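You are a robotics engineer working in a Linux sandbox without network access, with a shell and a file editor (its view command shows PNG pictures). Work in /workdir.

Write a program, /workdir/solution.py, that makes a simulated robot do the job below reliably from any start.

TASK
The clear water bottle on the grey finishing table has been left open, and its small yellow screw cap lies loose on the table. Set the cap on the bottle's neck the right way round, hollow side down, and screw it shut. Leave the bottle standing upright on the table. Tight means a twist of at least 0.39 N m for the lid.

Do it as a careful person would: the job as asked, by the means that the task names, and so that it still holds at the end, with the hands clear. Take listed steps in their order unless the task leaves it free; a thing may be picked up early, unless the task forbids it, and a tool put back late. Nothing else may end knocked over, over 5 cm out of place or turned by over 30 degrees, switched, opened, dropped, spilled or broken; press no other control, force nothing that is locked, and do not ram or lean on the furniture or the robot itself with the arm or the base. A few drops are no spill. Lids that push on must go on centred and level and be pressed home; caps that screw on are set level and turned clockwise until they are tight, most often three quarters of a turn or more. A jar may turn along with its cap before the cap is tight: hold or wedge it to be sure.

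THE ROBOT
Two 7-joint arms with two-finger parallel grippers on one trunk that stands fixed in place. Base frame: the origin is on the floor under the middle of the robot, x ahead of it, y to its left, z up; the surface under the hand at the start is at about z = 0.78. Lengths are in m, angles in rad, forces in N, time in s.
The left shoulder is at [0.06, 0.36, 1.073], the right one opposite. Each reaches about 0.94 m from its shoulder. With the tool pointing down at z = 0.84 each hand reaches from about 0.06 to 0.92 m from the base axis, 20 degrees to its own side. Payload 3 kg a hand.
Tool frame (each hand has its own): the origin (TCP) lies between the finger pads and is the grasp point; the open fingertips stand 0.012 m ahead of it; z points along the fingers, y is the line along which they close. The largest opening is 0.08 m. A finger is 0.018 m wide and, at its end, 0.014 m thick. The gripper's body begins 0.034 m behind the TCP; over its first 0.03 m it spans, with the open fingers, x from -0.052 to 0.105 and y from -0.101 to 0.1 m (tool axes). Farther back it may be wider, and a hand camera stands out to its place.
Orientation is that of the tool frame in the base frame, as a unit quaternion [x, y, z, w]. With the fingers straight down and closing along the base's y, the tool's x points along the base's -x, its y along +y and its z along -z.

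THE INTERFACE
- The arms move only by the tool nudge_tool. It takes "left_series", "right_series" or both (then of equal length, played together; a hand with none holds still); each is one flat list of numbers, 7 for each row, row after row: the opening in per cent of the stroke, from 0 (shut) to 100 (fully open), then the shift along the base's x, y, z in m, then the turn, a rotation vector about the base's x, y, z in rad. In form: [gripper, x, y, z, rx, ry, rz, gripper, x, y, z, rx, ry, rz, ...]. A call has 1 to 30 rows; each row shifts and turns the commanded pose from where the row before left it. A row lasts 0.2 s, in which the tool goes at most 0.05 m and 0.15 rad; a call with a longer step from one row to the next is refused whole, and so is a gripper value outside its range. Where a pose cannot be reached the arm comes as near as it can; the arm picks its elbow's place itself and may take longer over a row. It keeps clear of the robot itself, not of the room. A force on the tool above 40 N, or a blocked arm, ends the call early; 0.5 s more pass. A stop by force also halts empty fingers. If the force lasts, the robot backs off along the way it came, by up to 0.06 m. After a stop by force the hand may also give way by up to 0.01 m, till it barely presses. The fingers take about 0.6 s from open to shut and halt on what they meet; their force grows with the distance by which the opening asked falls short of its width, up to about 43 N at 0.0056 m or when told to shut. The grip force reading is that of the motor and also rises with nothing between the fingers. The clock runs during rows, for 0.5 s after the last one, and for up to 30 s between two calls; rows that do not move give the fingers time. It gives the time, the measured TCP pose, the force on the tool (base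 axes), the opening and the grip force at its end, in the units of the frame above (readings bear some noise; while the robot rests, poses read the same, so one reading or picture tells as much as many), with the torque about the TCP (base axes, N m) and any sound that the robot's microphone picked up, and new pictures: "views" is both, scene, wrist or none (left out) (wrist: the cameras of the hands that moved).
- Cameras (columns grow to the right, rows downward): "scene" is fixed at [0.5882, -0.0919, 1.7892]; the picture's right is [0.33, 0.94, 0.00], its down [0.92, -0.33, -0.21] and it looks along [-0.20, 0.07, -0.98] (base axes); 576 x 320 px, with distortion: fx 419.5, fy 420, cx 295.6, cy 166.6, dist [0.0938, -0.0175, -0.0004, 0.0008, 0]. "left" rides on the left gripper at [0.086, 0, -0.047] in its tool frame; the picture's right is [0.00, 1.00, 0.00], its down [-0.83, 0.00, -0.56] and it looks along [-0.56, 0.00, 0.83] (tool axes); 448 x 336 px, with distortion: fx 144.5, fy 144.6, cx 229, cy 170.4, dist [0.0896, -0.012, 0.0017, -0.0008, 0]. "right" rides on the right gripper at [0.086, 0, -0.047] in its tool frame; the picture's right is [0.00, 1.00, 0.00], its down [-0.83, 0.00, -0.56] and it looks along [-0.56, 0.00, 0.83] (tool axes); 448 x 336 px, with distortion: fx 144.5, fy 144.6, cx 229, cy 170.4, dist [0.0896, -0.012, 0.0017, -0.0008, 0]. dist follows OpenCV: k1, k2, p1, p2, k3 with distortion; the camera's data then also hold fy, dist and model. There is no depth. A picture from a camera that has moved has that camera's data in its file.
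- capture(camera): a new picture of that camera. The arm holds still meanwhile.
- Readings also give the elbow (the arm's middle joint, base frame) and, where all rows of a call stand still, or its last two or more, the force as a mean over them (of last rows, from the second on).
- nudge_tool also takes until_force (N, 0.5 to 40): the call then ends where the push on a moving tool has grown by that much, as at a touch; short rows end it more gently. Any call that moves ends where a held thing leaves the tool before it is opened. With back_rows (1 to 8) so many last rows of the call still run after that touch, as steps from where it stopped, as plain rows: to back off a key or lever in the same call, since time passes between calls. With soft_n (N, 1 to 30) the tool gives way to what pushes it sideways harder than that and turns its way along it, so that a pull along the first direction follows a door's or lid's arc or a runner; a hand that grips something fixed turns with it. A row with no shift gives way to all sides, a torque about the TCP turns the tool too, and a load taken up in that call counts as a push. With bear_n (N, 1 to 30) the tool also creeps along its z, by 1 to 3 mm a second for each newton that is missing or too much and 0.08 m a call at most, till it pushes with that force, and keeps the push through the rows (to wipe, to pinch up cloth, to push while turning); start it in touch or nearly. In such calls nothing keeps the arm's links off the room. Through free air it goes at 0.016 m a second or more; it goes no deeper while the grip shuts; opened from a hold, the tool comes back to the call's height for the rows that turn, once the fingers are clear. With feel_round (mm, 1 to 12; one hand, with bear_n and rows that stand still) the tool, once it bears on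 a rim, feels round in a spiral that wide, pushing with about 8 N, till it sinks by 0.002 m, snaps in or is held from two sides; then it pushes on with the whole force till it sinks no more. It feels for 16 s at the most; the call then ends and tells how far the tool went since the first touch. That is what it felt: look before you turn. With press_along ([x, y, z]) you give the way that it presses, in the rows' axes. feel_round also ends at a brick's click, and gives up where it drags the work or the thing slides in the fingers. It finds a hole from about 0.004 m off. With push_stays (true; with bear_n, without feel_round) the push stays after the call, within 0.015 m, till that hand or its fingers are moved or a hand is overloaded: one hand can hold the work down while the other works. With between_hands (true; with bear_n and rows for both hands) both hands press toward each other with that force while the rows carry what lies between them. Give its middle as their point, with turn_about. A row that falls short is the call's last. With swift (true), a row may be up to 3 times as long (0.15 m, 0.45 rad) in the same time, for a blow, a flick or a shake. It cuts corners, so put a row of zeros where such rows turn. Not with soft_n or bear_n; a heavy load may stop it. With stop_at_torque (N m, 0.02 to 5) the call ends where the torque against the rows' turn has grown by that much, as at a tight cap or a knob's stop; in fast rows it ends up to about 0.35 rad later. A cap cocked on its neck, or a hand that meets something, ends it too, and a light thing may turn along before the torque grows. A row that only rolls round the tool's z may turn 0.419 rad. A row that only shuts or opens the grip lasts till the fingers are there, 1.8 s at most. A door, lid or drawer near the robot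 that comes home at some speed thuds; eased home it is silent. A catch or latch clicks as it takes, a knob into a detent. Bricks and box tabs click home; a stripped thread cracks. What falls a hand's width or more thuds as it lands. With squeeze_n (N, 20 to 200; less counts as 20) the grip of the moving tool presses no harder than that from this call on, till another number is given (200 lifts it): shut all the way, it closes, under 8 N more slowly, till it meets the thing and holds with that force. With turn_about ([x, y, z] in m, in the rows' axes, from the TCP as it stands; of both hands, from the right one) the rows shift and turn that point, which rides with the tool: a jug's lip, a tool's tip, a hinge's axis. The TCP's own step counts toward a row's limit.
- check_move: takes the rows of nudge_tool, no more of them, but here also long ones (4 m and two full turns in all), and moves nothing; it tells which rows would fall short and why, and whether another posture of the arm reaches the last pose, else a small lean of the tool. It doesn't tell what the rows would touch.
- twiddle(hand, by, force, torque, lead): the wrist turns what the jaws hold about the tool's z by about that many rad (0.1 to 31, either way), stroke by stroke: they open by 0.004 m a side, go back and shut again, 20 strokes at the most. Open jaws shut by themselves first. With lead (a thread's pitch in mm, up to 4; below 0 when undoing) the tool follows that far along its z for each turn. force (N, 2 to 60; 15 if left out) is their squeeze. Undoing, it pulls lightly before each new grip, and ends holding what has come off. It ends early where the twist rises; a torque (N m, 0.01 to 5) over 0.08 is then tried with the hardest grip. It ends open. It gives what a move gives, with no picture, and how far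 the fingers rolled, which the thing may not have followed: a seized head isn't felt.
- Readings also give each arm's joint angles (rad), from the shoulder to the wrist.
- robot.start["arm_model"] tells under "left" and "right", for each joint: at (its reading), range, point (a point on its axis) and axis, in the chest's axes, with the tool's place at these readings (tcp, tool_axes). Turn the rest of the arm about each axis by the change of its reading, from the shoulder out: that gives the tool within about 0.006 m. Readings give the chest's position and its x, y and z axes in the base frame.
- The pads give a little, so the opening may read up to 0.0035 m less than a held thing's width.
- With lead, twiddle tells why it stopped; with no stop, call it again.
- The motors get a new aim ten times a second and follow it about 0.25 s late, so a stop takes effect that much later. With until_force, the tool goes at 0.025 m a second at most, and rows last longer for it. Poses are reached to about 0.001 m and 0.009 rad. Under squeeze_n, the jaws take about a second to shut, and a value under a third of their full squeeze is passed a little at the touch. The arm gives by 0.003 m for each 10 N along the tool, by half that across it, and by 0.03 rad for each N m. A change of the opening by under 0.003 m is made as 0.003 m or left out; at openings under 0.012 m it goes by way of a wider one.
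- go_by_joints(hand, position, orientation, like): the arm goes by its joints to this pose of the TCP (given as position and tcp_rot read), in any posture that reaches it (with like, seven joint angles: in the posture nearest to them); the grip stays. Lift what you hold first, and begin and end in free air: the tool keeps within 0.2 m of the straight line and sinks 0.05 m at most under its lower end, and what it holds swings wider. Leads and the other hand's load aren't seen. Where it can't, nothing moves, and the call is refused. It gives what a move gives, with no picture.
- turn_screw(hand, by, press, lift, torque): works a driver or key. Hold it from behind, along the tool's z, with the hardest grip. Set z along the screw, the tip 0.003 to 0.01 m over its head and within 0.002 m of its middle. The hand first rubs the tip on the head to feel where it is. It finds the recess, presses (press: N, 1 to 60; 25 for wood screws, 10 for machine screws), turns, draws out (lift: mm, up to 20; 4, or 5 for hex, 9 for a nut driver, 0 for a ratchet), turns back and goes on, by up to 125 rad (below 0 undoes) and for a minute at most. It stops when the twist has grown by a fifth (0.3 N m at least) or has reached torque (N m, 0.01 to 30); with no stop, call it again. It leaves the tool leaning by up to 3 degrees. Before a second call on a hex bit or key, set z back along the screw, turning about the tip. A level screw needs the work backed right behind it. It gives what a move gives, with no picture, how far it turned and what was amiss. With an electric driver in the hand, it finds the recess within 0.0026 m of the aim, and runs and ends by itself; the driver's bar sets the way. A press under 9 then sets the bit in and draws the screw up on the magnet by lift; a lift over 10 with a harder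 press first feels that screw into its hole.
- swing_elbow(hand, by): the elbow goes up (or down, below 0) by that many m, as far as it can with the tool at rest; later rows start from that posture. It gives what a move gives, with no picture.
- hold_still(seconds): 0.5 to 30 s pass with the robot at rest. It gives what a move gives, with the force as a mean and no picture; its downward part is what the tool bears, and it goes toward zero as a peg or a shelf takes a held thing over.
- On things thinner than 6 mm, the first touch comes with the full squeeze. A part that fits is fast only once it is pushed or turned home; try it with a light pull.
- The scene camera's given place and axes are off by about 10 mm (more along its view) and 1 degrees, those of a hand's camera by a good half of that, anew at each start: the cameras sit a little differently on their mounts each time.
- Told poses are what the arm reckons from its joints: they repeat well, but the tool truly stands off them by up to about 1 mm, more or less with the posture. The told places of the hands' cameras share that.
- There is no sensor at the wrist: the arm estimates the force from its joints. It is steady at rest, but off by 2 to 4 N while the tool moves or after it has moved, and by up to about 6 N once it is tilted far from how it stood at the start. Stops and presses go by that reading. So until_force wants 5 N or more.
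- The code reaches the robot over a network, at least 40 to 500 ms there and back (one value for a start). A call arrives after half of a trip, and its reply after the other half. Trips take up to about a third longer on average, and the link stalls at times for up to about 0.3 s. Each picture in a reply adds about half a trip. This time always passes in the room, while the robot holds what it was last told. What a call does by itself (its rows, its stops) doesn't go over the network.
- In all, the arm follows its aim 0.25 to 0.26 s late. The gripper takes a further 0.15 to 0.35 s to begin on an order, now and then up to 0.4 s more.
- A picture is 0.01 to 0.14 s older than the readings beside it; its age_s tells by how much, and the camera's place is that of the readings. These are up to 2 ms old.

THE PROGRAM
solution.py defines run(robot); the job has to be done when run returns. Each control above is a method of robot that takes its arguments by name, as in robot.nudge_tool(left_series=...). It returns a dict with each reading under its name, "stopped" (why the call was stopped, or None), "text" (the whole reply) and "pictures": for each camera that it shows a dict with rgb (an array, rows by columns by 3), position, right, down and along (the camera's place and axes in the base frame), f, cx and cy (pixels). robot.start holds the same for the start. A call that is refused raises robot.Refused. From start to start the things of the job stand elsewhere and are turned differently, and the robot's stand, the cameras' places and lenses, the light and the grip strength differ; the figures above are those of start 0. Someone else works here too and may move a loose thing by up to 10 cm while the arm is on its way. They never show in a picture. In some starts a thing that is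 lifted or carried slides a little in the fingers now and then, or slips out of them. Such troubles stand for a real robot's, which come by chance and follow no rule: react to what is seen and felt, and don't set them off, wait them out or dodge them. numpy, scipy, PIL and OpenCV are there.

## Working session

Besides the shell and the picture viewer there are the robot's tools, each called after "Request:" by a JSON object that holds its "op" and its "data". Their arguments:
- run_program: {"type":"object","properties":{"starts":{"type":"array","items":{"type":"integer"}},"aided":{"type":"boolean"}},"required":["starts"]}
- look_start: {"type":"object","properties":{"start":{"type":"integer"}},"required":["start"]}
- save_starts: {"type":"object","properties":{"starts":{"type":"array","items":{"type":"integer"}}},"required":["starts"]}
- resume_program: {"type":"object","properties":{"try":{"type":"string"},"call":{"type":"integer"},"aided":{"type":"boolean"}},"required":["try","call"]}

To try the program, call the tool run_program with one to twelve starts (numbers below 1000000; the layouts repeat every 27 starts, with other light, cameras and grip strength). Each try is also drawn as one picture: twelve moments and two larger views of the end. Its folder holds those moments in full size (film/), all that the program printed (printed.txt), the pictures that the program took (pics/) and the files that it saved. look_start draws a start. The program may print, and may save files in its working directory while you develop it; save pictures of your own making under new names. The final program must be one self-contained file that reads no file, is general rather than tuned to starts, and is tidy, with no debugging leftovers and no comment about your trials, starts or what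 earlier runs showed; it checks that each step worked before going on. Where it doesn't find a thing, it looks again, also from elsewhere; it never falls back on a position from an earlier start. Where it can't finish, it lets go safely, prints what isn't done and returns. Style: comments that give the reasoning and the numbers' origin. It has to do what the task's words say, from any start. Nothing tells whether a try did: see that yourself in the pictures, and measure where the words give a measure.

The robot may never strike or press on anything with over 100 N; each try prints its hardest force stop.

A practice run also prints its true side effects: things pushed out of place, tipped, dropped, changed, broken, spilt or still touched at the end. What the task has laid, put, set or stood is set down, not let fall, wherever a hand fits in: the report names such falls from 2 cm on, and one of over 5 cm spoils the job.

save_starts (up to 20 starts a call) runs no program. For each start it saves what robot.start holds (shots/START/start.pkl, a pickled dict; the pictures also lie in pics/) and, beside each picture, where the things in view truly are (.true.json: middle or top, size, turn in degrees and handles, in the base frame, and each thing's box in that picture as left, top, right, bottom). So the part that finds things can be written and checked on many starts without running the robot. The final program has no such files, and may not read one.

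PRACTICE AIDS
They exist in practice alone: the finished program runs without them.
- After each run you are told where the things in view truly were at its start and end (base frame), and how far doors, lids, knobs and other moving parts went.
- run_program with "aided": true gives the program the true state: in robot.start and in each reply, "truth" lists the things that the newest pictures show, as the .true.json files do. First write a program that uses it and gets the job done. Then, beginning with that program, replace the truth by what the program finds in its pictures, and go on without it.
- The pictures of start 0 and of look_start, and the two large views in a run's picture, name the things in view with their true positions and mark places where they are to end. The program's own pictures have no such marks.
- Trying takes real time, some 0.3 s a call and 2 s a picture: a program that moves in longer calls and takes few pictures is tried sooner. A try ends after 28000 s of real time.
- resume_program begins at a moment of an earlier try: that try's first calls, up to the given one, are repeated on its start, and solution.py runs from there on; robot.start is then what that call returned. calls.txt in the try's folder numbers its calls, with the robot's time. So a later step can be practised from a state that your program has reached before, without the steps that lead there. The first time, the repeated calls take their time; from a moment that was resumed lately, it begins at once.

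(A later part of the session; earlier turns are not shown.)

```bash
cd /workdir && cat src/p0_head.py src/p5_job.py
```

```text
"""Screw the loose yellow cap onto the clear water bottle.

1. Both hand cameras survey the table for the bottle, the cap, the purple flask and low clutter.
2. Each hand camera's true seat on its mount is fitted from views of the yellow ring on the bottle's neck.
3. One hand picks the cap up, hooks it over the neck at a tilt, levels it and feels that it has sunk on.
4. One hand holds the bottle from the side while the other turns the cap until the measured twist is enough.

The next step is always chosen from the present state, so the program looks and plans again when a thing has slipped or
been moved. A cap that lies hollow side up is turned over from hand to hand; one on its side is pushed over. If reach
demands it, the bottle or the flask is lifted aside and later put back.

The file runs from the bottom layer up: sizes, seeing, measuring, arm geometry, planning, moving, the job.
Units are m, rad, N and s, in the base frame unless said otherwise.
"""
import collections
import contextlib
import copy
import itertools

import cv2
import numpy as np
from scipy import ndimage
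from scipy.optimize import least_squares
from scipy.spatial.transform import Rotation

HANDS = ("left", "right")
OTHER = {"left": "right", "right": "left"}
UP = np.array([0.0, 0.0, 1.0])

# From the task and the robot's description.
TIGHT = 0.39  # N m
TABLE = 0.78
OPEN = 0.08
CAMERA = np.array([0.086, 0, -0.047])  # in the tool frame

# Measured sizes of the things. There is no depth, so known heights are what turns pixels into places.
CAP_R, CAP_H = 0.0148, 0.0125
BOTTLE_R, BOTTLE_H = 0.0375, 0.258
RING_R, RING_Z = 0.015, TABLE + 0.2445  # the seal ring on the neck, the only coloured part of the bottle
SEATED_Z = TABLE + BOTTLE_H  # the cap's middle when it rests on the thread: it sinks on by half its height
LEAD = 0.0035 / (2 * np.pi)  # the thread's 3.5 mm pitch, per rad
FLASK_R, FLASK_H = 0.038, 0.252
# The flask as (height, radius): rings that lie safely inside it, and its true outline.
FLASK_PROFILE = ((0.01, 0.030), (0.05, 0.031), (0.10, 0.028), (0.16, 0.034), (0.21, 0.020), (0.245, 0.019))
FLASK_OUTLINE = ((0.003, 0.031), (0.02, 0.035), (0.05, 0.0345), (0.135, 0.036), (0.152, 0.037), (0.17, 0.036),
                 (0.225, 0.022), (0.245, 0.0215), (0.252, 0.019))
SHEET = np.array([0.21, 0.297])  # A4
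CLUTTER_H = 0.06  # the paper stack's height; whatever else covers the table is taken to be as high
# For keeping clear of them, the things are nested upright cylinders: (radius, z of the top).
SHAPES = {"bottle": ((BOTTLE_R, TABLE + 0.195), (0.028, TABLE + 0.222), (0.018, TABLE + 0.265)),
          "flask": ((FLASK_R + 0.002, TABLE + 0.19), (0.033, TABLE + 0.212), (0.025, TABLE + FLASK_H)),
          "cap": ((CAP_R, TABLE + CAP_H),)}
# Bottle and flask are carried by their tops, so that they hang upright: the grip's height and the width there.
CARRY_Z = {"bottle": TABLE + 0.25, "flask": TABLE + 0.24}
CARRY_WIDTH = {"bottle": 0.028, "flask": 0.0455}

# Handling.
TOUCH = 6  # N; just over the 5 N that the force estimate needs
CAP_SQUEEZE = 25  # N; near the least that can be asked, so that the thin cap stays round
CAP_OPEN = 0.056  # 13 mm of air on either side of the cap
HOVER = 0.022  # the cap's start above its seat; tilted, it then clears the neck by 12 mm
LIFT = 0.03  # more than the fingers overlap a carried top: what slides out drops the last few mm and is not dragged
LEEWAY = 0.04  # how far a moved thing may stay from its place: the task's 5 cm, less 1 cm for errors
TRAVEL_Z = TABLE + 0.33  # the fingertips pass 6 cm above the bottle
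# Least and comfortable gap between the arm and the room; the least covers the arm model's 6 mm and the survey's 1 cm.
CLEAR, ROOMY = 0.02, 0.05
SLACK = 0.15  # rad kept from the joints' limits, where the arm stops following its rows

# Where the hands look from, as (x, y towards their own side, z, lean). The first two cover the middle of the table;
# the others, used while something is missing, see the far side, the flanks and behind tall things.
SURVEY_PLACES = ((0.42, 0.21, 1.22, 0), (0.66, 0.21, 1.2, 0), (0.76, 0.17, 1.2, 0.6), (0.6, 0.45, 1.22, 0.6),
                 (0.5, 0.16, 1.28, 0.6))
# Views of the ring for fitting a camera's mount, as (back, aside, roll) of the tool. Rolling tells the mount's errors
# from the ring's place; distance and side tell the camera's shift from its turn.
SIGHTINGS = ((0.1, 0, 0), (0.1, 0, 1), (0.01, -0.04, 1), (0.01, 0.07, 0.4), (0, 0, 0), (0.01, -0.04, -0.4),
             (0.01, 0.06, -1), (0.1, 0, -1))

# A ground plan that covers the arms' reach; a cell is about one pixel of a survey picture.
CELL = 0.002
GRID_X, GRID_Y = np.arange(0.15, 1.10, CELL), np.arange(-0.65, 0.80, CELL)


def unit(v):
    return v / np.linalg.norm(v, axis=-1, keepdims=True)


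def at(xy, z):
    return np.array([xy[0], xy[1], z], float)


def turn(rotvec):
    return Rotation.from_rotvec(rotvec).as_matrix()


def turn_between(a, b):
    """The rotation vector that takes the axes a to the axes b."""
    return Rotation.from_matrix(b @ np.swapaxes(a, -1, -2)).as_rotvec()


# ---------------------------------------------------------------------------------------------------------------------
# The job

# The cap in a hand: the grip's width, the tool's lean at which the cap is level, the cap's middle in the tool frame,
# whether its depth in the fingers is certain, whether it is upside down, and whether it has to be taken anew.
Held = collections.namedtuple("Held", "hand width lean middle depth_known hollow_up unfit", defaults=[False] * 3)


class Job:
    def __init__(self, robot):
        self.body = Body(robot)
        self.room = Room.unknown()
        self.views, self.surveys = [], 0
        self.surveyed = self.just_surveyed = False
        self.clutter = self.table = False  # ground plans, added to by each survey
        self.path = None  # the path in use
        self.rings = {}  # where each hand, when calibrated, placed the bottle
        self.homes = {}  # where the things stood that the robot has moved
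        self.held = None
        self.capped = self.tight = False
        self.turned = 0.0  # how far the cap has been screwed

    # Getting in and out

    def let_go(self, hand):
        """Open shut fingers, unless they carry the cap."""
        if self.body.opening[hand] == 0 and not (self.held and self.held.hand == hand):
            self.body.jaws(hand, np.clip(self.body.width(hand) + 0.025, CAP_OPEN, OPEN))

    def park(self, hand):
        self.let_go(hand)
        self.body.withdraw(hand)
        self.body.travel(hand, self.body.arms[hand].parked, self.room)

    def stand_clear(self):
        """Between steps: feel whether a held cap is still there, and bring the hands out, the last one in first."""
        if self.held and abs(self.body.jaws(self.held.hand, 0, CAP_SQUEEZE) - self.held.width) > 0.004:
            self.held, self.surveyed = None, False
        for hand in list(reversed(self.body.trails)):
            if self.held and self.held.hand == hand:
                self.body.withdraw(hand)
            else:
                self.park(hand)
        for hand in HANDS:
            self.let_go(hand)

    def enter(self, path, opening=None):
        """Go to a path's entry. The other arm makes room, unless it is at work itself."""
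        self.path = path
        if OTHER[path.hand] not in self.body.trails:
            self.park(OTHER[path.hand])
        if opening:
            self.body.jaws(path.hand, opening)
        self.body.travel(path.hand, path.postures[-1], self.room)

    def approach(self, path, name, opening=None):
        """Come to the path's place for looking and measure the thing, which must be where the path still serves."""
        self.enter(path, opening)
        if name == "cap":
            self.glance(path.hand)
        self.body.advance(path.hand, path.places[-2], path.axes)
        planned, view = self.room.things[name], self.sight(path.hand, name)
        if np.linalg.norm(self.room.things[name] - planned) > np.clip(path.clearance - CLEAR, 0.004, 0.012):
            raise Shifted(f"the {name} is elsewhere than planned")
        return view

    def grip(self, hand, name, width, squeeze=200, tolerance=0.004):
        """Shut the fingers and check the width, which the pads' give may shorten by 3.5 mm."""
        if abs(self.body.jaws(hand, 0, squeeze) - width) > tolerance:
            raise Trouble(f"the {name} is not between the fingers")

    # Looking

    def survey(self):
        """Look over the table from more and more places until all is found; each survey faces another way."""
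        body = self.body
        self.views, heading = [body.look("scene")], (0, -0.5, 0.5)[self.surveys % 3]
        self.surveys += 1
        for count, (x, y, z, lean) in enumerate(SURVEY_PLACES):
            # The hand that is farther in goes first, since it may be in the other's way.
            for hand in sorted(HANDS, key=lambda hand: body.pose(hand)[0][1] * body.arms[hand].side):
                side = body.arms[hand].side
                body.go_to(hand, np.array([x, y * side, z]), tool_axes(heading * side, lean, lean > 0), Room.unknown())
                self.views.append(body.look(hand))
            if count and not self.read_views():
                break
        if "bottle" not in self.room.things:
            raise Trouble("the bottle is nowhere to be seen")
        self.surveyed = True

    def read_views(self):
        """Draw up the room from the survey's views, and return the names of the things that they do not show."""
        for view in self.views:
            view.correct(self.body.mounts.get(view.camera, np.zeros(6)))
        # The scores asked for are those of one clear view or two faint ones; less will do when no place is left.
        strictness = 1 if len(self.views) <= 2 * len(SURVEY_PLACES) else 0.6
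        ring = pooled(self.views, spot_rings)
        things, under = {"bottle": ring.xy if ring.score > 0.14 * strictness else None}, TABLE
        if not self.held:
            # The cap lies on the table, the stack or the neck: where the views agree, weighted by what is likely.
            neck = SEATED_Z - CAP_H / 2
            weights = {TABLE: 1, TABLE + CLUTTER_H: 0.8, neck: 1 if self.capped or self.tight else 0.6}
            caps = {z: pooled(self.views, lambda view: spot_caps(view, z + CAP_H / 2)) for z in weights}
            score, under = max((weights[z] * caps[z].score, z) for z in weights)
            sure = score > 0.45 * strictness
            self.capped = sure and under == neck
            things["bottle" if self.capped else "cap"] = caps[under].xy if sure else None
            if sure and not self.capped:
                self.tight, self.turned = False, 0.0
        things["flask"] = spot_flask(self.views)
        found = {name: xy for name, xy in things.items() if xy is not None}
        standing = {name: xy for name, xy in found.items() if name != "cap" or under == TABLE}
        clutter, table = map_table(self.views[1:], standing)
        self.clutter, self.table = np.where(table, clutter, self.clutter), table | self.table
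        self.room = Room(self.clutter, self.table, found, under_cap=under)
        return [name for name in things if name not in found]

    def calibrate(self, path):
        """Fit a hand camera's mount: the open jaws pass the bottle by only 2.5 mm, less than the mount is off."""
        body, hand, arm = self.body, path.hand, self.body.arms[path.hand]
        self.enter(path, OPEN)
        sightings = []
        for back, aside, roll in SIGHTINGS:
            axes = path.axes @ turn([0, 0, roll])
            position = path.places[0] - axes @ [aside, 0, back]
            steps, reached = arm.follow(body.joints(hand)[None], position, axes, 8)
            if reached.all() and arm.slack(steps).min() > SLACK and self.room.clearance(arm, steps, OPEN).min() > CLEAR:
                body.move(hand, position, axes)
                view = body.look(hand)
                # From so near, an uncalibrated camera may misjudge the ring's size by a quarter.
                found = measure_ring(view, self.room.things["bottle"], reach=0.05, size_error=0.005)
                if found is not None:
                    sightings.append((view, found))
        # Stray sightings are left out; the eight unknowns need five good ones.
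        for count in range(len(sightings), 4, -1):
            mount, ring, miss = min(map(fit_mount, itertools.combinations(sightings, count)), key=lambda fit: fit[2])
            if miss < 1:
                break
        else:
            raise Trouble(f"the {hand} camera has too few sightings of the bottle's ring that agree")
        body.mounts[hand], self.rings[hand] = mount, ring
        self.read_views()
        self.room = self.room.but(bottle=ring)

    def locate(self, view, name):
        """Measure a thing where it is expected, else within the 10 cm that someone may have moved it; or None."""
        near = self.room.things[name]
        for reach in 0.03, 0.13:
            if name == "flask":
                found = measure_flask(view, near, reach)
            elif name == "cap":
                found = measure_cap(view, near, self.room.under_cap + CAP_H / 2, reach)
            else:
                found = measure_cap(view, near, SEATED_Z, reach) if self.capped else measure_ring(view, near, reach)
            if found is not None:
                return found
        return None

    def sight(self, hand, name):
        """Take a close view, and note in the room where it shows the thing."""
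        view = self.body.look(hand)
        found = self.locate(view, name)
        if found is None:
            raise Missing(f"the {name} is not where it was")
        self.room = self.room.but(**{name: found})
        return view

    def glance(self, hand, in_view=None):
        """Before going down between the tall things: none may show elsewhere, and the one in_view has to show."""
        if not self.just_surveyed:
            view = self.body.look(hand)
            for name in "bottle", "flask":
                found = self.locate(view, name) if name in self.room.things else None
                gone = name == in_view if found is None else np.linalg.norm(found - self.room.things[name]) > 0.025
                if gone:
                    raise Trouble(f"the {name} seems to have been moved")

    # Moving the bottle or the flask

    def carry(self, name, path):
        body, hand = self.body, path.hand
        self.approach(path, name, OPEN)
        origin = at(self.room.things[name], CARRY_Z[name])
        self.homes.setdefault(name, origin[:2])
        body.advance(hand, origin + 0.03 * UP, path.axes)
        body.advance(hand, origin, path.axes, speed=0.05, until_force=2 * TOUCH)
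        self.grip(hand, name, CARRY_WIDTH[name])
        try:
            body.move(hand, origin + LIFT * UP, speed=0.05)
            body.move(hand, path.places[0] + LIFT * UP, path.axes, speed=0.07)
< truncated lines 290-329 >
... or take it away to lay it down."""
        body = self.body
        standing = measure_standing_cap(body.look(pick.hand), self.room.things["cap"], self.room.under_cap)
        if standing is None:
            raise Trouble("the cap is not where it was")
        self.room = self.room.but(cap=standing[:2])
        path = cheapest(plan_toppling(self.room, arm, lean, standing[2])
                        for arm in body.arms.values() for lean in PICK_LEANS)
        if path:
            body.withdraw(pick.hand)
            self.topple_cap(path)
        else:
            # Laid down at another lean, it is past its tipping point (0.4 rad) and falls flat.
            lean = lean_of(pick.axes)
            self.take_cap(pick, tolerance=0.022, lean=lean - 0.65 if lean > 0.4 else lean + 0.65, unfit=True)

    def topple_cap(self, path):
        body = self.body
        self.enter(path)
        body.jaws(path.hand, 0)
        body.advance(path.hand, path.places[3], path.axes)
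        for place in path.places[2::-1]:
            body.advance(path.hand, place, path.axes, speed=0.05, until_force=2 * TOUCH)
        raise Trouble("the cap stood on its side")

    def check_hold(self):
        """See how the cap sits in the fingers now, and tell whether it could be made out."""
        held = self.held
        found = measure_held_cap(self.body.look(held.hand), *self.body.pose(held.hand), held.middle, held.lean)
        if found is None:
            self.held = held._replace(depth_known=False)
            return False
        # The picture gives the depth to 3 mm and the tilt to 0.15 rad, so only larger changes are believed.
        aside, deeper, tilt = found
        pivoted = abs(tilt) > 0.2
        slid = pivoted or abs(deeper) > 0.004
        self.held = held._replace(middle=held.middle + turn([0, -held.lean, 0]) @ [aside, 0, deeper * slid],
                                  lean=held.lean - tilt * pivoted, depth_known=held.depth_known and not slid)
        if pivoted:
            raise Shifted("the cap has turned between the fingers")
        return True

    def turn_over(self, give, take):
        """Hand the cap over. The giver lets go, when the hands stand clear, only if the taker has it just as wide."""
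        body = self.body
        self.enter(give)
        body.trails[give.hand] = []  # at work, so not to be parked
        self.enter(take, 0.044)  # 7 mm of air on either side of the cap
        if not self.check_hold():
            self.held = self.held._replace(unfit=True)
            raise Shifted("the cap does not sit square between the fingers")
        tcp, axes = body.pose(give.hand)
        middle, along = tcp + axes @ self.held.middle, unit(take.places[1] - take.places[0])
        body.advance(take.hand, middle + 0.03 * along, take.axes)
        body.move(take.hand, middle + 0.002 * along, take.axes, speed=0.05, until_force=2 * TOUCH)
        self.grip(take.hand, "cap", body.width(give.hand), CAP_SQUEEZE, tolerance=0.0015)
        down = -along @ take.axes
        self.held = Held(take.hand, body.width(take.hand), np.arctan2(-down[0], down[2]), 0.002 * down)
        body.trails = {give.hand: [(give.places[0], give.axes)]}

    def lay_cap(self, path):
        body, hand = self.body, path.hand
        self.enter(path)
        body.advance(hand, path.places[2], path.axes)
        body.advance(hand, path.places[1], path.axes, speed=0.05)
        body.advance(hand, path.places[1], path.axes)  # again, so that the way back begins straight up
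        if not body.touch_down(hand, 0.028):
            raise Trouble("the cap did not meet the table")
        self.held = None
        self.room = self.room.but(cap=path.places[0, :2])
        self.room.under_cap = TABLE
        self.let_go(hand)
        body.withdraw(hand)

    # Setting the cap on

    def seat_cap(self, path):
        """Set the cap on the neck, let go once it has sunk on, and see that it stays there."""
        body, hand = self.body, path.hand
        self.approach(path, "bottle")
        for _ in range(4):
            self.check_hold()
            if self.slip_on(hand, path.axes):
                self.held, self.capped = None, True
                self.let_go(hand)
            else:
                self.held = self.held._replace(depth_known=False)
            body.withdraw(hand, keep=1)
            self.sight(hand, "bottle")
            if self.capped:
                return
        self.held = self.held._replace(unfit=True)
        raise Shifted("the cap does not sink onto the neck")

    def slip_on(self, hand, axes):
        """Put the cap over the neck, and tell whether it has sunk on.

        Lowered level, it would have to be within a millimetre. Tilted and a little to one side, its low edge dips
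        past the neck; drawn back, that edge hooks the neck and centres the cap, which then hinges down about it.
        """
        body, (tilted, low) = self.body, tilt_cap(axes, self.held.lean)
        levelling = turn_between(tilted, axes)
        if not self.held.depth_known:
            self.lower_cap(axes, 0.007 * low)  # so far off centre, it is sure to rest on top of the neck
            deeper = self.cap_height() - (SEATED_Z + CAP_H / 2)
            self.held = self.held._replace(middle=self.held.middle - deeper * axes[2], depth_known=True)
            body.withdraw(hand, keep=len(body.trails[hand]) - 1)
        # The edge needs 3 mm to dip past the neck, and 3 more allow for errors; 8 mm back make sure that it hooks.
        self.lower_cap(tilted, 0.006 * low)
        body.rows(hand, [[0, 0, 0.0005, 0, 0, 0]] + [[*(-0.008 / 5 * low), 0, 0, 0]] * 5)
        low_edge = tilted @ self.held.middle + CAP_R * low - 0.005 * UP
        body.rows(hand, [[0, 0, 0, *(levelling / 5)]] * 5, turn_about=low_edge.tolist(), until_force=TOUCH)
        touched = body.touch_down(hand, 0.012)
        body.trails[hand][2:] = [(body.pose(hand)[0] + 0.02 * UP, axes)]
        # A cap that rests on top of the neck stands 6 to 7 mm too high; the line is drawn midway.
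        return touched and abs(self.cap_height() - SEATED_Z) < 0.0033

    def lower_cap(self, axes, offset):
        body, hand = self.body, self.held.hand
        above = at(self.room.things["bottle"], SEATED_Z + HOVER) + offset - axes @ self.held.middle
        body.advance(hand, above, axes)
        body.advance(hand, above, axes)  # again, for the last millimetre and a way back that begins straight up
        if not body.touch_down(hand, HOVER + 0.006):
            raise Trouble("the cap did not meet the neck")

    def cap_height(self):
        tcp, axes = self.body.pose(self.held.hand)
        return (tcp + axes @ self.held.middle)[2]

    # Screwing

    def screw(self, hold, path):
        """Hold the bottle, which would otherwise turn along, screw the cap tight, and see that the bottle stands."""
        body, hand = self.body, path.hand
        self.enter(hold, OPEN)
        self.glance(hold.hand, in_view="bottle")
        body.advance(hold.hand, hold.places[1], hold.axes)
        # The view from above guides the holder. The arms' reckonings differ as they did when both measured the ring.
        self.approach(path, "bottle", CAP_OPEN)
        shift = at(self.room.things["bottle"] - path.places[0, :2], 0)
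        if len(self.rings) == 2 and np.linalg.norm(self.rings[hold.hand] - self.rings[hand]) < 0.003:
            shift[:2] += self.rings[hold.hand] - self.rings[hand]
        body.move(hold.hand, hold.places[1] + shift, hold.axes)
        body.advance(hold.hand, hold.places[0] + shift, hold.axes, speed=0.05)
        self.grip(hold.hand, "bottle", 2 * BOTTLE_R - 0.003)  # its wall gives a little
        self.sight(hand, "bottle")
        place = at(self.room.things["bottle"], path.places[0, 2])
        self.turn_cap(hand, place, path.axes)
        body.withdraw(hand, keep=1)
        self.let_go(hold.hand)
        # The freed bottle rights itself. The jaws, at half its height, follow half as far, so as not to drag it.
        body.call("hold_still", seconds=2)
        self.sight(hand, "bottle")
        sprung = hold.axes[:2, 1] @ (self.room.things["bottle"] - place[:2])
        body.sidestep(hold.hand, np.clip(sprung / 2, -0.002, 0.002) * hold.axes[:, 1])
        body.withdraw(hold.hand, keep=1)
        self.sight(hand, "bottle")
        self.tight = True

    def turn_cap(self, hand, place, axes):
        """Turn clockwise in strokes, following the thread down, until the cap is snug and then proves tight."""
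        body, half = self.body, half_stroke(lean_of(axes))
        stroke = [[0, 0, -0.08 * LEAD, 0, 0, -0.08]] * int(2 * half / 0.08)  # slow, so that it stops within 0.1 rad
        snug = tight = eased = False
        body.advance(hand, place + 0.02 * UP, axes)
        body.advance(hand, place, axes, speed=0.05, until_force=2 * TOUCH)
        for _ in range(int(8 / half) + 4):  # two and a half turns, where three quarters of one are usual
            body.move(hand, place - min(self.turned, 1.5 * np.pi) * LEAD * UP, turn(half * UP) @ axes)
            self.grip(hand, "cap", 2 * CAP_R)
            before = body.pose(hand)
            if snug:
                snug, tight = False, self.tighten(hand)
            else:
                snug = bool(body.rows(hand, stroke, stop_at_torque=0.9 * TIGHT))
            gained = -turn_between(before[1], body.pose(hand)[1])[2]
            if snug and not eased and self.turned + gained < np.pi / 2:
                # A cap that binds so soon is cocked. Turned back, it can settle on the thread.
                body.move(hand, *before)
                snug, eased, gained = False, True, 0
            self.turned += gained
            self.let_go(hand)
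            if tight:
                return
        raise Trouble("the cap does not become tight")

    def tighten(self, hand):
        """Turn on in small steps and tell whether the twist has reached TIGHT.

        Both wrists bear the same twist, so their mean is used. It scatters by up to 0.1 N m and creeps away at rest:
        hence it is read right after each step, averaged, and asked to pass TIGHT with a margin. The pads slip at
        about twice TIGHT, which spares the thread.
        """
        def twist_after(angle):
            self.body.rows(hand, [[0, 0, 0, 0, 0, -angle]])
            return (self.body.now[hand + "_wrist_torque"][2] - self.body.now[OTHER[hand] + "_wrist_torque"][2]) / 2

        unloaded, twists = np.mean([twist_after(0) for _ in range(4)]), []
        for _ in range(14):  # 0.7 rad; the twist builds up within 0.45
            twists.append(twist_after(0.05) - unloaded)
            if len(twists) > 3 and np.mean(twists[-3:]) > 1.75 * TIGHT:
                break
        return np.convolve(twists, np.ones(4) / 4, "valid").max() > 1.2 * TIGHT

    # Choosing what to do next

    def displaced(self):
        return [name for name, home in self.homes.items()
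                if np.linalg.norm(self.room.things.get(name, np.inf) - home) > LEEWAY]

    def undone(self):
        cap = [] if self.tight else ["the cap is not screwed tight" if self.capped else "the cap is not on the bottle"]
        return cap + [f"the {name} is not back in its place" for name in self.displaced()]

    def go_on_with_cap(self):
        """Turn the held cap over or seat it; if neither can be done in this grip, lay it down."""
        body, room, held = self.body, self.room, self.held
        arm, other = body.arms[held.hand], body.arms[OTHER[held.hand]]
        if held.hollow_up and not held.unfit:
            paths = plan_turning(room, arm, other, held.lean)
            if paths:
                return self.turn_over(*paths)
        elif not held.unfit:
            path = plan_seat(room, arm, held.lean, body.joints(held.hand))
            if path:
                return self.seat_cap(path)
        path = plan_laying(room, arm, held.lean)
        if path is None:
            raise Trouble("there is no room to lay the cap down")
        return self.lay_cap(path)

    def next_step(self):
        body, room = self.body, self.room
        if self.held:
            return self.go_on_with_cap()
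        if not self.capped and "cap" not in room.things:
            raise Trouble("the cap is nowhere to be seen")
        for hand in HANDS:
            sighting = hand not in body.mounts and not self.capped and plan_sighting(room, body.arms[hand])
            if sighting:
                return self.calibrate(sighting)
        plan = plan_job(room, body.arms)
        if plan is None:
            raise Trouble("no clear way to do the job was found")
        for name in "flask", "bottle":
            if name in plan.paths:
                return self.carry(name, plan.paths[name])
        if "pick" in plan.paths:
            return self.pick_cap(plan.paths["pick"])
        return self.screw(plan.paths["hold"], plan.paths["screw"])

    def put_back(self):
        """One step of tidying up: lay down a cap that is still held, or carry a moved thing home."""
        if self.held:
            self.held = self.held._replace(unfit=True)
            return self.go_on_with_cap()
        for name in self.displaced():
            if name in self.room.things:
                path = plan_return(self.room, self.body.arms, name, self.homes[name])
                if path:
                    return self.carry(name, path)
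        raise Trouble("no clear way was found to put things back")

    def persist(self, step, finished):
        """Take steps until finished, or until the same trouble has come four times. A slip is no fault of the plan."""
        troubles = collections.Counter()
        for _ in range(60):  # ten times the steps of a plain job
            try:
                self.path = None
                self.stand_clear()
                if finished():
                    return
                self.just_surveyed = not self.surveyed
                if self.just_surveyed:
                    self.survey()
                if not finished():
                    step()
            except (Trouble, ValueError) as trouble:  # the latter from a picture that a fit cannot work with
                print(f"Trouble: {trouble}.")
                self.surveyed &= isinstance(trouble, Shifted)
                if self.path and not isinstance(trouble, (Shifted, Dropped)):
                    self.body.arms[self.path.hand].failures.append(self.path)
                if not isinstance(trouble, Dropped):
                    troubles[str(trouble)] += 1
                if troubles[str(trouble)] > 3:
                    return

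    def work(self):
        self.persist(self.next_step, lambda: self.tight)
        self.persist(self.put_back, lambda: not self.held and not self.displaced())
        for hand in HANDS:
            with contextlib.suppress(Trouble):
                self.park(hand)
        print(f"Not done: {'; '.join(self.undone())}." if self.undone() else "Done: the bottle is screwed shut.")


def run(robot):
    Job(robot).work()
```

```bash
cd /workdir && cat src/p2_arms.py src/p4_body.py
```

```text
# ---------------------------------------------------------------------------------------------------------------------
# Arm geometry. The robot keeps its arms clear of itself but not of the room, so the program chooses their postures.
# A posture q is seven joint angles; the methods take whole arrays of them.

def spin(axis, angle):
    """Rotation matrices about one axis for an array of angles."""
    k = np.cross(np.eye(3), axis)
    angle = np.asarray(angle)[..., None, None]
    return np.eye(3) + np.sin(angle) * k + (1 - np.cos(angle)) * (k @ k)


def apply(matrix, v):
    return (matrix @ v[..., None])[..., 0]


def angle_about(axis, u, v):
    """The turn about the axis that takes u to v."""
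    return np.arctan2(np.cross(u, v) @ axis, np.sum(u * v, -1) - (u @ axis) * (v @ axis))


def two_angles(first, second, u, v, sign):
    """The turns about two axes at right angles that take u to v; sign picks one of two answers, NaN means none."""
    a, b = v @ first, u @ second
    rest = np.sum(u * u, -1) - a * a - b * b
    via = a[..., None] * first + b[..., None] * second \
        + (sign * np.sqrt(np.where(rest > 0, rest, np.nan)))[..., None] * np.cross(first, second)
    return angle_about(first, via, v), angle_about(second, u, via)


def tool_axes(heading, lean, flipped=False):
    """A tool that leans from straight down towards the heading; its camera is below it, or above it if flipped."""
    axes = turn(UP * heading) @ turn([0, -lean, 0]) @ np.diag([-1.0, 1, -1])
    return axes @ np.diag([-1.0, -1, 1]) if flipped else axes


def lean_of(axes):
    """The tool's angle from straight down: positive with the camera above it, negative with the camera below."""
    return np.arccos(np.clip(-axes[2, 2], -1, 1)) * np.sign(axes[2, 0])


class Arm:
    """An arm's kinematics from the robot's arm_model, and its bulk as a chain of balls."""

    def __init__(self, hand, start):
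        model = start["arm_model"][hand]
        chest, origin = np.array(start["chest axes"]).T, np.array(start["chest position"])
        self.hand, self.side = hand, 1 if hand == "left" else -1
        self.rest = np.array(model["at"])
        self.low, self.high = np.array(model["range"]).T
        self.points = np.array(model["point"]) @ chest.T + origin
        self.axes = unit(np.array(model["axis"]) @ chest.T)
        self.tcp = chest @ model["tcp"] + origin
        self.tool = Rotation.from_matrix(chest @ np.array(model["tool_axes"]).T).as_matrix()
        self.shoulder = self.points[0]
        self.parked = None  # the posture in which it waits
        self.partner = None  # the other arm, parked, as an obstacle
        self.reserve = 0.0  # more slack at the joints' limits, added whenever the arm falls short
        self.failures = []  # paths that did not work; the planner then prefers others

        # The balls are (link, middle, radius), sized to the housings of the upper arm, elbow, forearm and wrist.
        shoulder, upper, elbow, wrist = self.points[[0, 2, 3, 4]]
        back = self.axes[4] * np.sign(self.axes[4] @ (elbow - wrist))
        inner = -self.side * self.axes[5]
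        balls = [(2, shoulder + f * (upper - shoulder), 0.07) for f in (0.4, 0.7, 1)]
        balls += [(3, elbow + s * self.axes[3], 0.062) for s in (-0.05, 0.05)]
        balls += [(4, wrist + a * back + b * inner, r) for a, b, r in (
            (0.384, 0, 0.062), (0.32, 0, 0.06), (0.26, 0, 0.058), (0.21, 0.02, 0.052), (0.16, 0.06, 0.042),
            (0.11, 0.075, 0.04), (0.06, 0.078, 0.044), (0, 0.078, 0.05), (0.14, 0.02, 0.035))]
        balls += [(5, wrist + b * inner, 0.052) for b in (0.03, -0.015)]
        motor = self.tcp - 0.207 * self.tool[:, 2]
        balls += [(5, (wrist + motor) / 2, 0.052), (5, motor - 0.005 * self.tool[:, 2], 0.05),
                  (5, motor + 0.04 * self.tool[:, 2], 0.048)]
        # The hand's balls, in the tool frame: flange, camera and bracket, then the gripper's body.
        self.hand_from = len(balls)
        hand_balls = [(0, 0, -0.125, 0.047), (0, 0.06, -0.125, 0.028), (0, -0.06, -0.125, 0.028),
                      (-0.033, 0, -0.066, 0.02), (0.088, 0, -0.056, 0.023), (0.062, 0, -0.085, 0.016)]
        hand_balls += [(0, y, -0.069, 0.035) for y in (-0.07, -0.035, 0, 0.035, 0.07)]
        hand_balls += [(0, y, -0.051, 0.019) for y in (-0.087, 0.087)]
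        balls += [(6, self.tcp + self.tool @ b[:3], b[3]) for b in hand_balls]
        self.ball_links = np.array([b[0] for b in balls])
        self.ball_middles = np.array([b[1] for b in balls])
        self.radii = np.array([b[2] for b in balls] + [0.016, 0.016, 0.011, 0.011])  # the last four are the fingers

    def links(self, q):
        """Each link's rotation and shift away from the posture in which the model is given."""
        rotation, shift, rotations, shifts = np.eye(3), np.zeros(3), [], []
        for i in range(7):
            joint = spin(self.axes[i], q[..., i] - self.rest[i])
            shift = shift + apply(rotation, self.points[i] - joint @ self.points[i])
            rotation = rotation @ joint
            rotations.append(rotation)
            shifts.append(shift)
        return np.stack(rotations, -3), np.stack(shifts, -2)

    def pose(self, q):
        rotations, shifts = self.links(q)
        return rotations[..., 6, :, :] @ self.tcp + shifts[..., 6, :], rotations[..., 6, :, :] @ self.tool

    def balls(self, q, opening):
        """The middles of the balls, with the fingers at this opening."""
        rotations, shifts = self.links(q)
        fingers = [(0, s * (opening / 2 + out), z) for out, z in ((0.012, -0.019), (0.007, 0.002)) for s in (-1, 1)]
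        middles = np.vstack([self.ball_middles, self.tcp + np.array(fingers) @ self.tool.T])
        links = np.r_[self.ball_links, [6] * 4]
        return apply(rotations[..., links, :, :], middles) + shifts[..., links, :]

    def obstacle(self, q, opening):
        """(middles, radii) of all that the arm fills in these postures."""
        middles = self.balls(q, opening).reshape(-1, 3)
        return middles, np.resize(self.radii, len(middles))

    def apart(self, a, b):
        """The farthest that any part of the arm moves between two postures."""
        return np.linalg.norm(self.balls(a, OPEN) - self.balls(b, OPEN), axis=-1).max()

    def slack(self, q):
        """The angle left to the nearest limit. The elbow is straight at 0.47, so its limit is put at 0.55."""
        return np.minimum(np.minimum(q - self.low, self.high - q).min(-1), q[..., 3] - 0.55) - self.reserve

    def postures(self, positions, orientations, roll=0):
        """The postures that reach these poses and can still roll that far, each with the number of its pose.

        The last joint is stepped through its range. The rest then follows in closed form: the elbow from the distance
        between shoulder and wrist, the wrist from where it sees the shoulder, the shoulder from the turn that is left.
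        """
        rolls = np.arange(self.low[6] + SLACK + roll, self.high[6] - SLACK - roll, 0.12)
        index = np.repeat(np.arange(len(positions)), len(rolls))
        q7 = np.tile(rolls, len(positions))
        shoulder, elbow, wrist = self.points[[0, 3, 4]]
        link6 = orientations[index] @ self.tool.T @ spin(self.axes[6], self.rest[6] - q7)
        span = positions[index] + link6 @ (wrist - self.tcp) - shoulder
        upper, fore = np.linalg.norm(shoulder - elbow), np.linalg.norm(wrist - elbow)
        cosine = (upper ** 2 + fore ** 2 - np.sum(span ** 2, -1)) / (2 * upper * fore)
        index, q7, link6, span, cosine = (a[np.abs(cosine) < 1] for a in (index, q7, link6, span, cosine))
        t4 = angle_about(self.axes[3], wrist - elbow, shoulder - elbow) % (2 * np.pi) - np.arccos(cosine)
        joint4 = spin(self.axes[3], t4)
        seen_from_6 = apply(np.swapaxes(link6, 1, 2), -span)
        seen_from_4 = np.swapaxes(joint4, 1, 2) @ (shoulder - elbow) + elbow - wrist
        found = []
        for wrist_sign in (1, -1):
            t5, t6 = two_angles(self.axes[4], self.axes[5], seen_from_6, seen_from_4, wrist_sign)
            link3 = link6 @ np.swapaxes(joint4 @ spin(self.axes[4], t5) @ spin(self.axes[5], t6), 1, 2)
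            for shoulder_sign in (1, -1):
                t1, t2 = two_angles(self.axes[0], self.axes[1], np.tile(self.axes[2], (len(t4), 1)),
                                    link3 @ self.axes[2], shoulder_sign)
                joint3 = np.swapaxes(spin(self.axes[0], t1) @ spin(self.axes[1], t2), 1, 2) @ link3
                t3 = angle_about(self.axes[2], self.axes[3], joint3 @ self.axes[3])
                found.append(np.stack([t1, t2, t3, t4, t5, t6, q7 - self.rest[6]], -1) + self.rest)
        q = self.low + (np.vstack(found) - self.low) % (2 * np.pi)
        good = self.slack(q) > SLACK
        return q[good], np.tile(index, 4)[good]

    def follow(self, q, position, orientation, steps):
        """Foresee straight moves of the tool, with the least joint motion as nudge_tool makes them.

        Returns the postures at each step, and for each q whether the tool stayed on its line.
        """
        start, axes = self.pose(q)
        rotvec = turn_between(axes, orientation)
        path, missed = [], np.zeros(len(q))
        for k in np.arange(1, steps + 1) / steps:
            aim, aim_axes = start + k * (position - start), turn(k * rotvec) @ axes
            for _ in range(3):
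                rotations, shifts = self.links(q)
                tcp = rotations[:, 6] @ self.tcp + shifts[:, 6]
                error = np.hstack([aim - tcp, turn_between(rotations[:, 6] @ self.tool, aim_axes)])
                joint_axes = apply(rotations, self.axes)
                lever = tcp[:, None] - apply(rotations, self.points) - shifts
                jacobian = np.concatenate([np.cross(joint_axes, lever), joint_axes], -1)
                weights = np.linalg.solve(np.swapaxes(jacobian, 1, 2) @ jacobian + 1e-5 * np.eye(6), error[..., None])
                q = q + np.clip((jacobian @ weights)[..., 0], -0.4, 0.4)
            missed = np.maximum(missed, np.linalg.norm(error, axis=1))
            path.append(q)
        return np.array(path), missed < 0.003


# ---------------------------------------------------------------------------------------------------------------------
# Moving

class Trouble(Exception):
    """A step did not work: back out, survey the table and plan anew."""


class Shifted(Trouble):
    """Something is not as planned, but how it is now is known: plan anew without a survey."""


class Missing(Trouble):
    """A close look did not find the thing."""


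class Dropped(Trouble):
    """What was held has left the fingers."""


class Body:
    """The robot's controls, with every move checked and a way back kept for each hand that is among the things."""

    def __init__(self, robot):
        self.robot = robot
        self.now = robot.start  # the latest readings
        self.arms = make_arms(robot.start)
        self.opening = {hand: min(robot.start[hand + "_width"], OPEN) for hand in HANDS}  # as last asked
        self.mounts = {}  # the fitted offsets of the hand cameras
        self.trails = {}  # for each hand, the poses by which it came in

    def call(self, control, **arguments):
        try:
            self.now = getattr(self.robot, control)(**arguments)
        except self.robot.Refused as refusal:
            raise Trouble(f"{control} was refused: {refusal}") from None
        if "left the tool" in (self.now["stopped"] or ""):
            raise Dropped("what was held has left the fingers")
        return self.now

    def pose(self, hand):
        return np.array(self.now[hand + "_position"]), Rotation.from_quat(self.now[hand + "_tcp_rot"]).as_matrix()

    def joints(self, hand):
        return np.array(self.now[hand + "_joint angles"])

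    def width(self, hand):
        return self.now[hand + "_width"]

    def look(self, camera):
        view = View(camera, self.robot.capture(camera=camera)["pictures"][camera])
        view.correct(self.mounts.get(camera, np.zeros(6)))
        return view

    def rows(self, hand, steps, **options):
        """Play steps of (shift, turn) at the present opening; returns why the call was stopped, or None."""
        grip = 100 * self.opening[hand] / OPEN
        series = [float(value) for step in steps for value in (grip, *step)]
        return self.call("nudge_tool", **{hand + "_series": series}, **options)["stopped"]

    def jaws(self, hand, opening, squeeze=200):
        """Open or shut the fingers and return the width they come to."""
        self.opening[hand] = opening
        self.rows(hand, np.zeros((2, 6)), squeeze_n=squeeze)
        return self.width(hand)

    def move(self, hand, position, axes=None, speed=0.2, **options):
        """Move the tool in a straight line, easing in and out."""
        here, axes_now = self.pose(hand)
        whole = np.r_[position - here, turn_between(axes_now, axes_now if axes is None else axes)]
        # The fastest row is pi / 2 times the mean; a row lasts 0.2 s and may turn 0.15 rad.
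        count = int(1.6 * max(np.linalg.norm(whole[:3]) / (0.2 * speed), np.linalg.norm(whole[3:]) / 0.14)) + 1
        shares = np.diff(1 - np.cos(np.linspace(0, np.pi, count + 1))) / 2
        for first in range(0, count, 30):
            stopped = self.rows(hand, np.outer(shares[first:first + 30], whole), **options)
            if stopped:
                raise Trouble(f"the {hand} hand was stopped: {stopped}")
        if np.linalg.norm(self.pose(hand)[0] - position) > 0.006:
            self.arms[hand].reserve += 0.07
            raise Trouble(f"the {hand} hand fell short of its aim")

    def advance(self, hand, position, axes=None, speed=0.2, **options):
        """Move, and remember the way back."""
        self.trails.setdefault(hand, []).append(self.pose(hand))
        self.move(hand, position, axes, speed, **options)

    def withdraw(self, hand, keep=0):
        """Go back along the trail, all but its first keep legs."""
        while len(self.trails.get(hand, ())) > keep:
            self.move(hand, *self.trails[hand].pop())
        if not keep:
            self.trails.pop(hand, None)

    def sidestep(self, hand, shift):
        """Shift the hand together with its way back."""
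        self.trails[hand] = [(position + shift, axes) for position, axes in self.trails[hand]]
        self.move(hand, self.pose(hand)[0] + shift)

    def touch_down(self, hand, depth, force=TOUCH):
        """Sink until something is felt, and tell whether it was. At 5 mm/s, the arm's lag adds only about 4 N."""
        count = min(round(depth / 0.001), 30)
        return self.rows(hand, [[0, 0, -depth / count, 0, 0, 0]] * count, until_force=force) is not None

    def travel(self, hand, goal, room):
        """Bring the arm into a posture, in hops that are short enough for go_by_joints to keep to the planned way."""
        arm, other = self.arms[hand], self.arms[OTHER[hand]]
        obstacle = other.obstacle(self.joints(other.hand), OPEN)
        for _ in range(20):
            q = self.joints(hand)
            if arm.apart(goal, q) < 0.02:
                return
            way = plan_travel(room, arm, q, goal, obstacle)
            if way is None:
                break
            hops = np.ceil(np.abs(way[0] - q).max() / 0.7)
            like = q + (way[0] - q) / hops
            position, axes = arm.pose(like)
            stopped = self.call("go_by_joints", hand=hand, position=position.tolist(), like=like.tolist(),
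                                orientation=Rotation.from_matrix(axes).as_quat().tolist())["stopped"]
            if stopped:
                raise Trouble(f"the {hand} arm was stopped: {stopped}")
            if hops == 1 and len(way) == 1 and arm.apart(goal, self.joints(hand)) < 0.06:
                return  # the tool is there; the elbow may have settled a little differently
        raise Trouble(f"the {hand} arm found no way to its next posture")

    def go_to(self, hand, position, axes, room):
        path = plan_path(room, self.arms[hand], [(0, axes, [position])], OPEN)
        if path is None:
            raise Trouble(f"the {hand} arm has no clear posture at {np.round(position, 2)}")
        self.travel(hand, path.postures[0], room)
```

```bash
cd /workdir && sed -n 1,200p src/p3_plan.py
```

```text
# ---------------------------------------------------------------------------------------------------------------------
# Planning. Costs only rank the choices: about 0.2 is ideal, 1 is awkward, 2 is a gap of just CLEAR.

# A path keeps the tool's axes. Its places run outwards: the first is the work, the last but one is where the hand
# stops to look, and the last is its entry, which it reaches by its joints. It has a posture for each place.
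Path = collections.namedtuple("Path", "cost clearance hand axes places postures swept")
Plan = collections.namedtuple("Plan", "cost paths")

# Leans for taking the cap, best first. Leaning gains reach; past 50 degrees the gripper's body nears the table.
PICK_LEANS = np.radians([0, 15, 25, -15, 35, 42, 50])


class Room:
    """What is known of the table: the things' places (xy by name), the clutter, and the height the cap lies on."""

    def __init__(self, clutter, table, things, clutter_top=TABLE + CLUTTER_H, under_cap=TABLE):
        self.things, self.clutter_top, self.under_cap = things, clutter_top, under_cap
        self.allowance = 0.014  # the clutter is drawn wide and cannot tip, so the arm may come this much nearer
        self.to_clutter = CELL * ndimage.distance_transform_edt(~clutter)
        self.to_edge = CELL * ndimage.distance_transform_edt(table)
        self.to_table = CELL * ndimage.distance_transform_edt(~table)

    @classmethod
    def unknown(cls):
        """Before looking: anything ahead of the robot may be as tall as the bottle."""
        ahead = np.broadcast_to(GRID_X[:, None] > 0.25, (len(GRID_X), len(GRID_Y)))
        return cls(ahead, ahead, {}, TABLE + BOTTLE_H + 0.014)

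    def but(self, **things):
        """The same room with these things elsewhere, or gone if None."""
        other = copy.copy(self)
        other.things = {name: xy for name, xy in {**self.things, **things}.items() if xy is not None}
        return other

    @staticmethod
    def look_up(grid, xy):
        i = np.clip(np.round((xy[..., 0] - GRID_X[0]) / CELL), 0, len(GRID_X) - 1).astype(int)
        j = np.clip(np.round((xy[..., 1] - GRID_Y[0]) / CELL), 0, len(GRID_Y) - 1).astype(int)
        return grid[i, j]

    def off_clutter(self, xy):
        """For a cap at xy: the way out from the clutter, and the gap to it (below 0 under an overhang)."""
        ways = circle(np.zeros(3), 1)
        away = ways[self.look_up(self.to_clutter, xy + 0.05 * ways[:, :2]).argmax()]
        return away, self.look_up(self.to_clutter, xy + 0.03 * away[:2]) - 0.03 if self.under_cap == TABLE else 1.0

    def floor_space(self, xy, but=None):
        """The radius of bare table around xy, not counting the thing named."""
        space = self.look_up(self.to_clutter, xy)
        for name, place in self.things.items():
            if name != but:
                space = np.minimum(space, np.linalg.norm(xy - place, axis=-1) - SHAPES[name][0][0])
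        return space

    def passable(self, name, goals):
        """Whether the thing can be carried low, in a straight line, to each of the goals."""
        here = self.things[name]
        way = here + np.linspace(0, 1, 30)[:, None, None] * (goals - here)
        needed = min(SHAPES[name][0][0] + 0.012, self.floor_space(here, name) - 0.003)
        return self.floor_space(way, name).min(0) > needed

    def clearance(self, arm, q, opening, handling=None, other=None):
        """The arm's least gap in each posture. The hand may meet what it is handling; other is a further obstacle."""
        middles, radii = arm.balls(q, opening), arm.radii
        xy, z = middles[..., :2], middles[..., 2]
        gap = np.hypot(self.look_up(self.to_clutter, xy), np.maximum(z - self.clutter_top, 0)) - radii + self.allowance
        # The table's height is well known, so 4 mm over it count as CLEAR; the fingers may touch it.
        gap[..., :-4] = np.minimum(gap, z - radii - TABLE + CLEAR - 0.004)[..., :-4]
        for name, place in self.things.items():
            part = slice(0, arm.hand_from if name == handling else None)
            for radius, top in SHAPES[name]:
                aside = np.maximum(np.linalg.norm(xy - place, axis=-1) - radius, 0)
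                gap[..., part] = np.minimum(gap, np.hypot(aside, np.maximum(z - top, 0)) - radii)[..., part]
        # The rest of the room is not mapped: stay near the table or the shoulder, and not behind the robot.
        known = np.maximum(0.3 - self.look_up(self.to_table, xy), 0.5 - np.linalg.norm(xy - arm.shoulder[:2], axis=-1))
        gap = np.minimum(gap, np.minimum(known, xy[..., 0] + 0.17)).min(-1)
        # The robot would refuse to bring the forearm to its trunk (a rounded box), or the hand to its own upper arm.
        trunk = np.linalg.norm(middles - np.clip(middles, [-1, -0.25, 0], [0, 0.25, 1.1]), axis=-1) - 0.13 - radii
        gap = np.minimum(gap, trunk[..., 8:].min(-1))
        own = np.linalg.norm(middles[..., arm.hand_from:, None, :] - middles[..., None, :9, :], axis=-1)
        gap = np.minimum(gap, (own - radii[arm.hand_from:, None] - radii[:9]).min((-1, -2)))
        if other is not None:
            squares = np.sum(middles ** 2, -1)[..., None] + np.sum(other[0] ** 2, -1) - 2 * middles @ other[0].T
            gap = np.minimum(gap, (np.sqrt(np.maximum(squares, 0)) - radii[:, None] - other[1]).min((-1, -2)) - 0.005)
        return gap


def worry(clearance):
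    return 2 * np.clip((ROOMY - clearance) / (ROOMY - CLEAR), 0, None) ** 2


def cheapest(plans):
    return min(filter(None, plans), key=lambda plan: plan.cost, default=None)


def plan_path(room, arm, options, opening, handling=None, other=None, near=None, roll=0, also=lambda place, axes: ()):
    """The cheapest clear Path among the options, each (cost, axes, places), or None.

    At the work, the arm must keep clear of other, be able to roll that far, and reach the poses also(place, axes).
    Postures like near are preferred.
    """
    if not options:
        return None
    costs, axes, places = (np.array(column) for column in zip(*options))
    for failed in arm.failures:
        alike = np.exp(-np.sum(turn_between(axes, failed.axes) ** 2, 1) / 0.25 ** 2)
        costs = costs + alike * (np.linalg.norm(places[:, 0] - failed.places[0], axis=1) < 0.03)
    q, index = arm.postures(places[:, 0], axes, roll)
    if not len(q):
        return None
    clear = room.clearance(arm, q, opening, handling, other)
    change = (q - (arm.rest if near is None else near)) * [1, 1, 1, 0.3, 1, 0.3, 0.3]  # mostly the elbow's swing
    cost = costs[index] + 0.06 * np.linalg.norm(change, axis=1) + 3 * np.clip(0.35 - arm.slack(q), 0, None)
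    order = np.array([k for k in np.argsort(cost + worry(clear)) if clear[k] > CLEAR])
    # Following a whole way is slow, so only the best postures are followed, a batch at a time.
    for first in range(0, min(len(order), 120), 30):
        batch = order[first:first + 30]
        way, tool = places[index[batch]], axes[index[batch]]
        postures, legs = [q[batch]], []
        for leg in range(1, way.shape[1]):
            length = np.linalg.norm(way[:, leg] - way[:, leg - 1], axis=1).max()
            legs.append(arm.follow(postures[-1], way[:, leg], tool, int(length / 0.03) + 1))
            postures.append(legs[-1][0][-1])
        legs += [arm.follow(q[batch], *pose, 4) for pose in also(way[:, 0], tool)]
        swept = np.vstack([q[batch][None]] + [steps for steps, _ in legs])
        least = np.minimum(clear[batch], room.clearance(arm, swept, opening, handling, arm.partner).min(0))
        good = np.all([arm.slack(swept).min(0) > SLACK, least > CLEAR, *(reached for _, reached in legs)], axis=0)
        if good.any():
            total = np.where(good, cost[batch] + worry(least), np.inf)
            k = total.argmin()
            return Path(total[k], least[k], arm.hand, tool[k], way[k], np.array(postures)[:, k], swept[:, k])
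    return None


def plan_travel(room, arm, start, goal, other):
    """A clear way by the joints, as the postures to pass: straight, or by one detour. None if there is none."""
    def least_gap(a, b):
        along = np.linspace(0, 1, int(np.abs(b - a).max() / 0.07) + 2)[:, None, None]
        return room.clearance(arm, a + along * (b - a), OPEN, other=other).min(0)

    def length(vias, end):
        return np.linalg.norm(vias - end, axis=1) + 4 * np.linalg.norm(arm.pose(vias)[0] - arm.pose(end)[0], axis=1)

    ends = room.clearance(arm, np.array([start, goal]), OPEN, other=other)
    if ends[1] < 0.005:
        return None
    straight, chance = least_gap(start[None], goal[None]), np.random.default_rng(0)
    # Ask for a wide berth first, but never for more than the two ends have themselves.
    for needed in np.minimum([ROOMY - 0.004, CLEAR + 0.01, CLEAR - 0.005], ends.min() - [0.004, 0.008, 0.012]):
        if straight > needed:
            return [goal]
        for middle, spread in ((start + goal) / 2, 0.25), ((start + goal) / 2, 0.5), (arm.rest, 0.4), (arm.rest, 0.8):
            vias = middle + spread * chance.normal(size=(400, 7))
            vias = vias[(arm.slack(vias) > 2 * SLACK) & (room.clearance(arm, vias, OPEN, other=other) > ROOMY)][:100]
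            if len(vias):
                vias = vias[np.minimum(least_gap(start, vias), least_gap(vias, goal)) > needed]
            if len(vias):
                return [vias[(length(vias, start) + length(vias, goal)).argmin()], goal]
    return None


def make_arms(start):
    """Both arms, each with a parking posture that is high up and out on its own side."""
    arms = {hand: Arm(hand, start) for hand in HANDS}
    for arm in arms.values():
        option = 0, tool_axes(0, 0), [np.array([0.4, 0.5 * arm.side, 1.26])]
        arm.parked = plan_path(Room.unknown(), arm, [option], OPEN).postures[0]
    for arm, other in itertools.permutations(arms.values()):
        arm.partner = other.obstacle(other.parked, OPEN)
    return arms


def bearing(arm, xy):
    return np.arctan2(xy[1] - arm.shoulder[1], xy[0] - arm.shoulder[0])


def from_above(arm, place, lean, swings, cost=0, onward=()):
    """Options for coming down to a place, with the heading swung by so many degrees from the shoulder's line.

    The hand stops to look about 6 cm short, where its camera is aimed at the place and its fingers are still clear.
    At the limit of reach, the entry may be drawn in towards the shoulder. onward are places after the one given.
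    """
    inward = unit(at(arm.shoulder - place, 0))
    options = []
    for heading in bearing(arm, place) + np.radians(swings):
        axes = tool_axes(heading, abs(lean), lean > 0)
        look = place + 0.02 * UP - 0.045 * axes[:, 2]
        for back in (0, 0.07):
            entry = at(look + back * inward, max(TRAVEL_Z, look[2] + 0.06))
            options.append((cost + 0.3 * back, axes, np.array([*onward, place, place + 0.02 * UP, look, entry])))
    return options


def grip_above_cap(lean):
    """The TCP's height over the cap's middle with the fingertips (12 mm ahead, 14 mm across) on the table."""
    return 0.012 * np.cos(lean) + 0.007 * abs(np.sin(lean)) - CAP_H / 2
```

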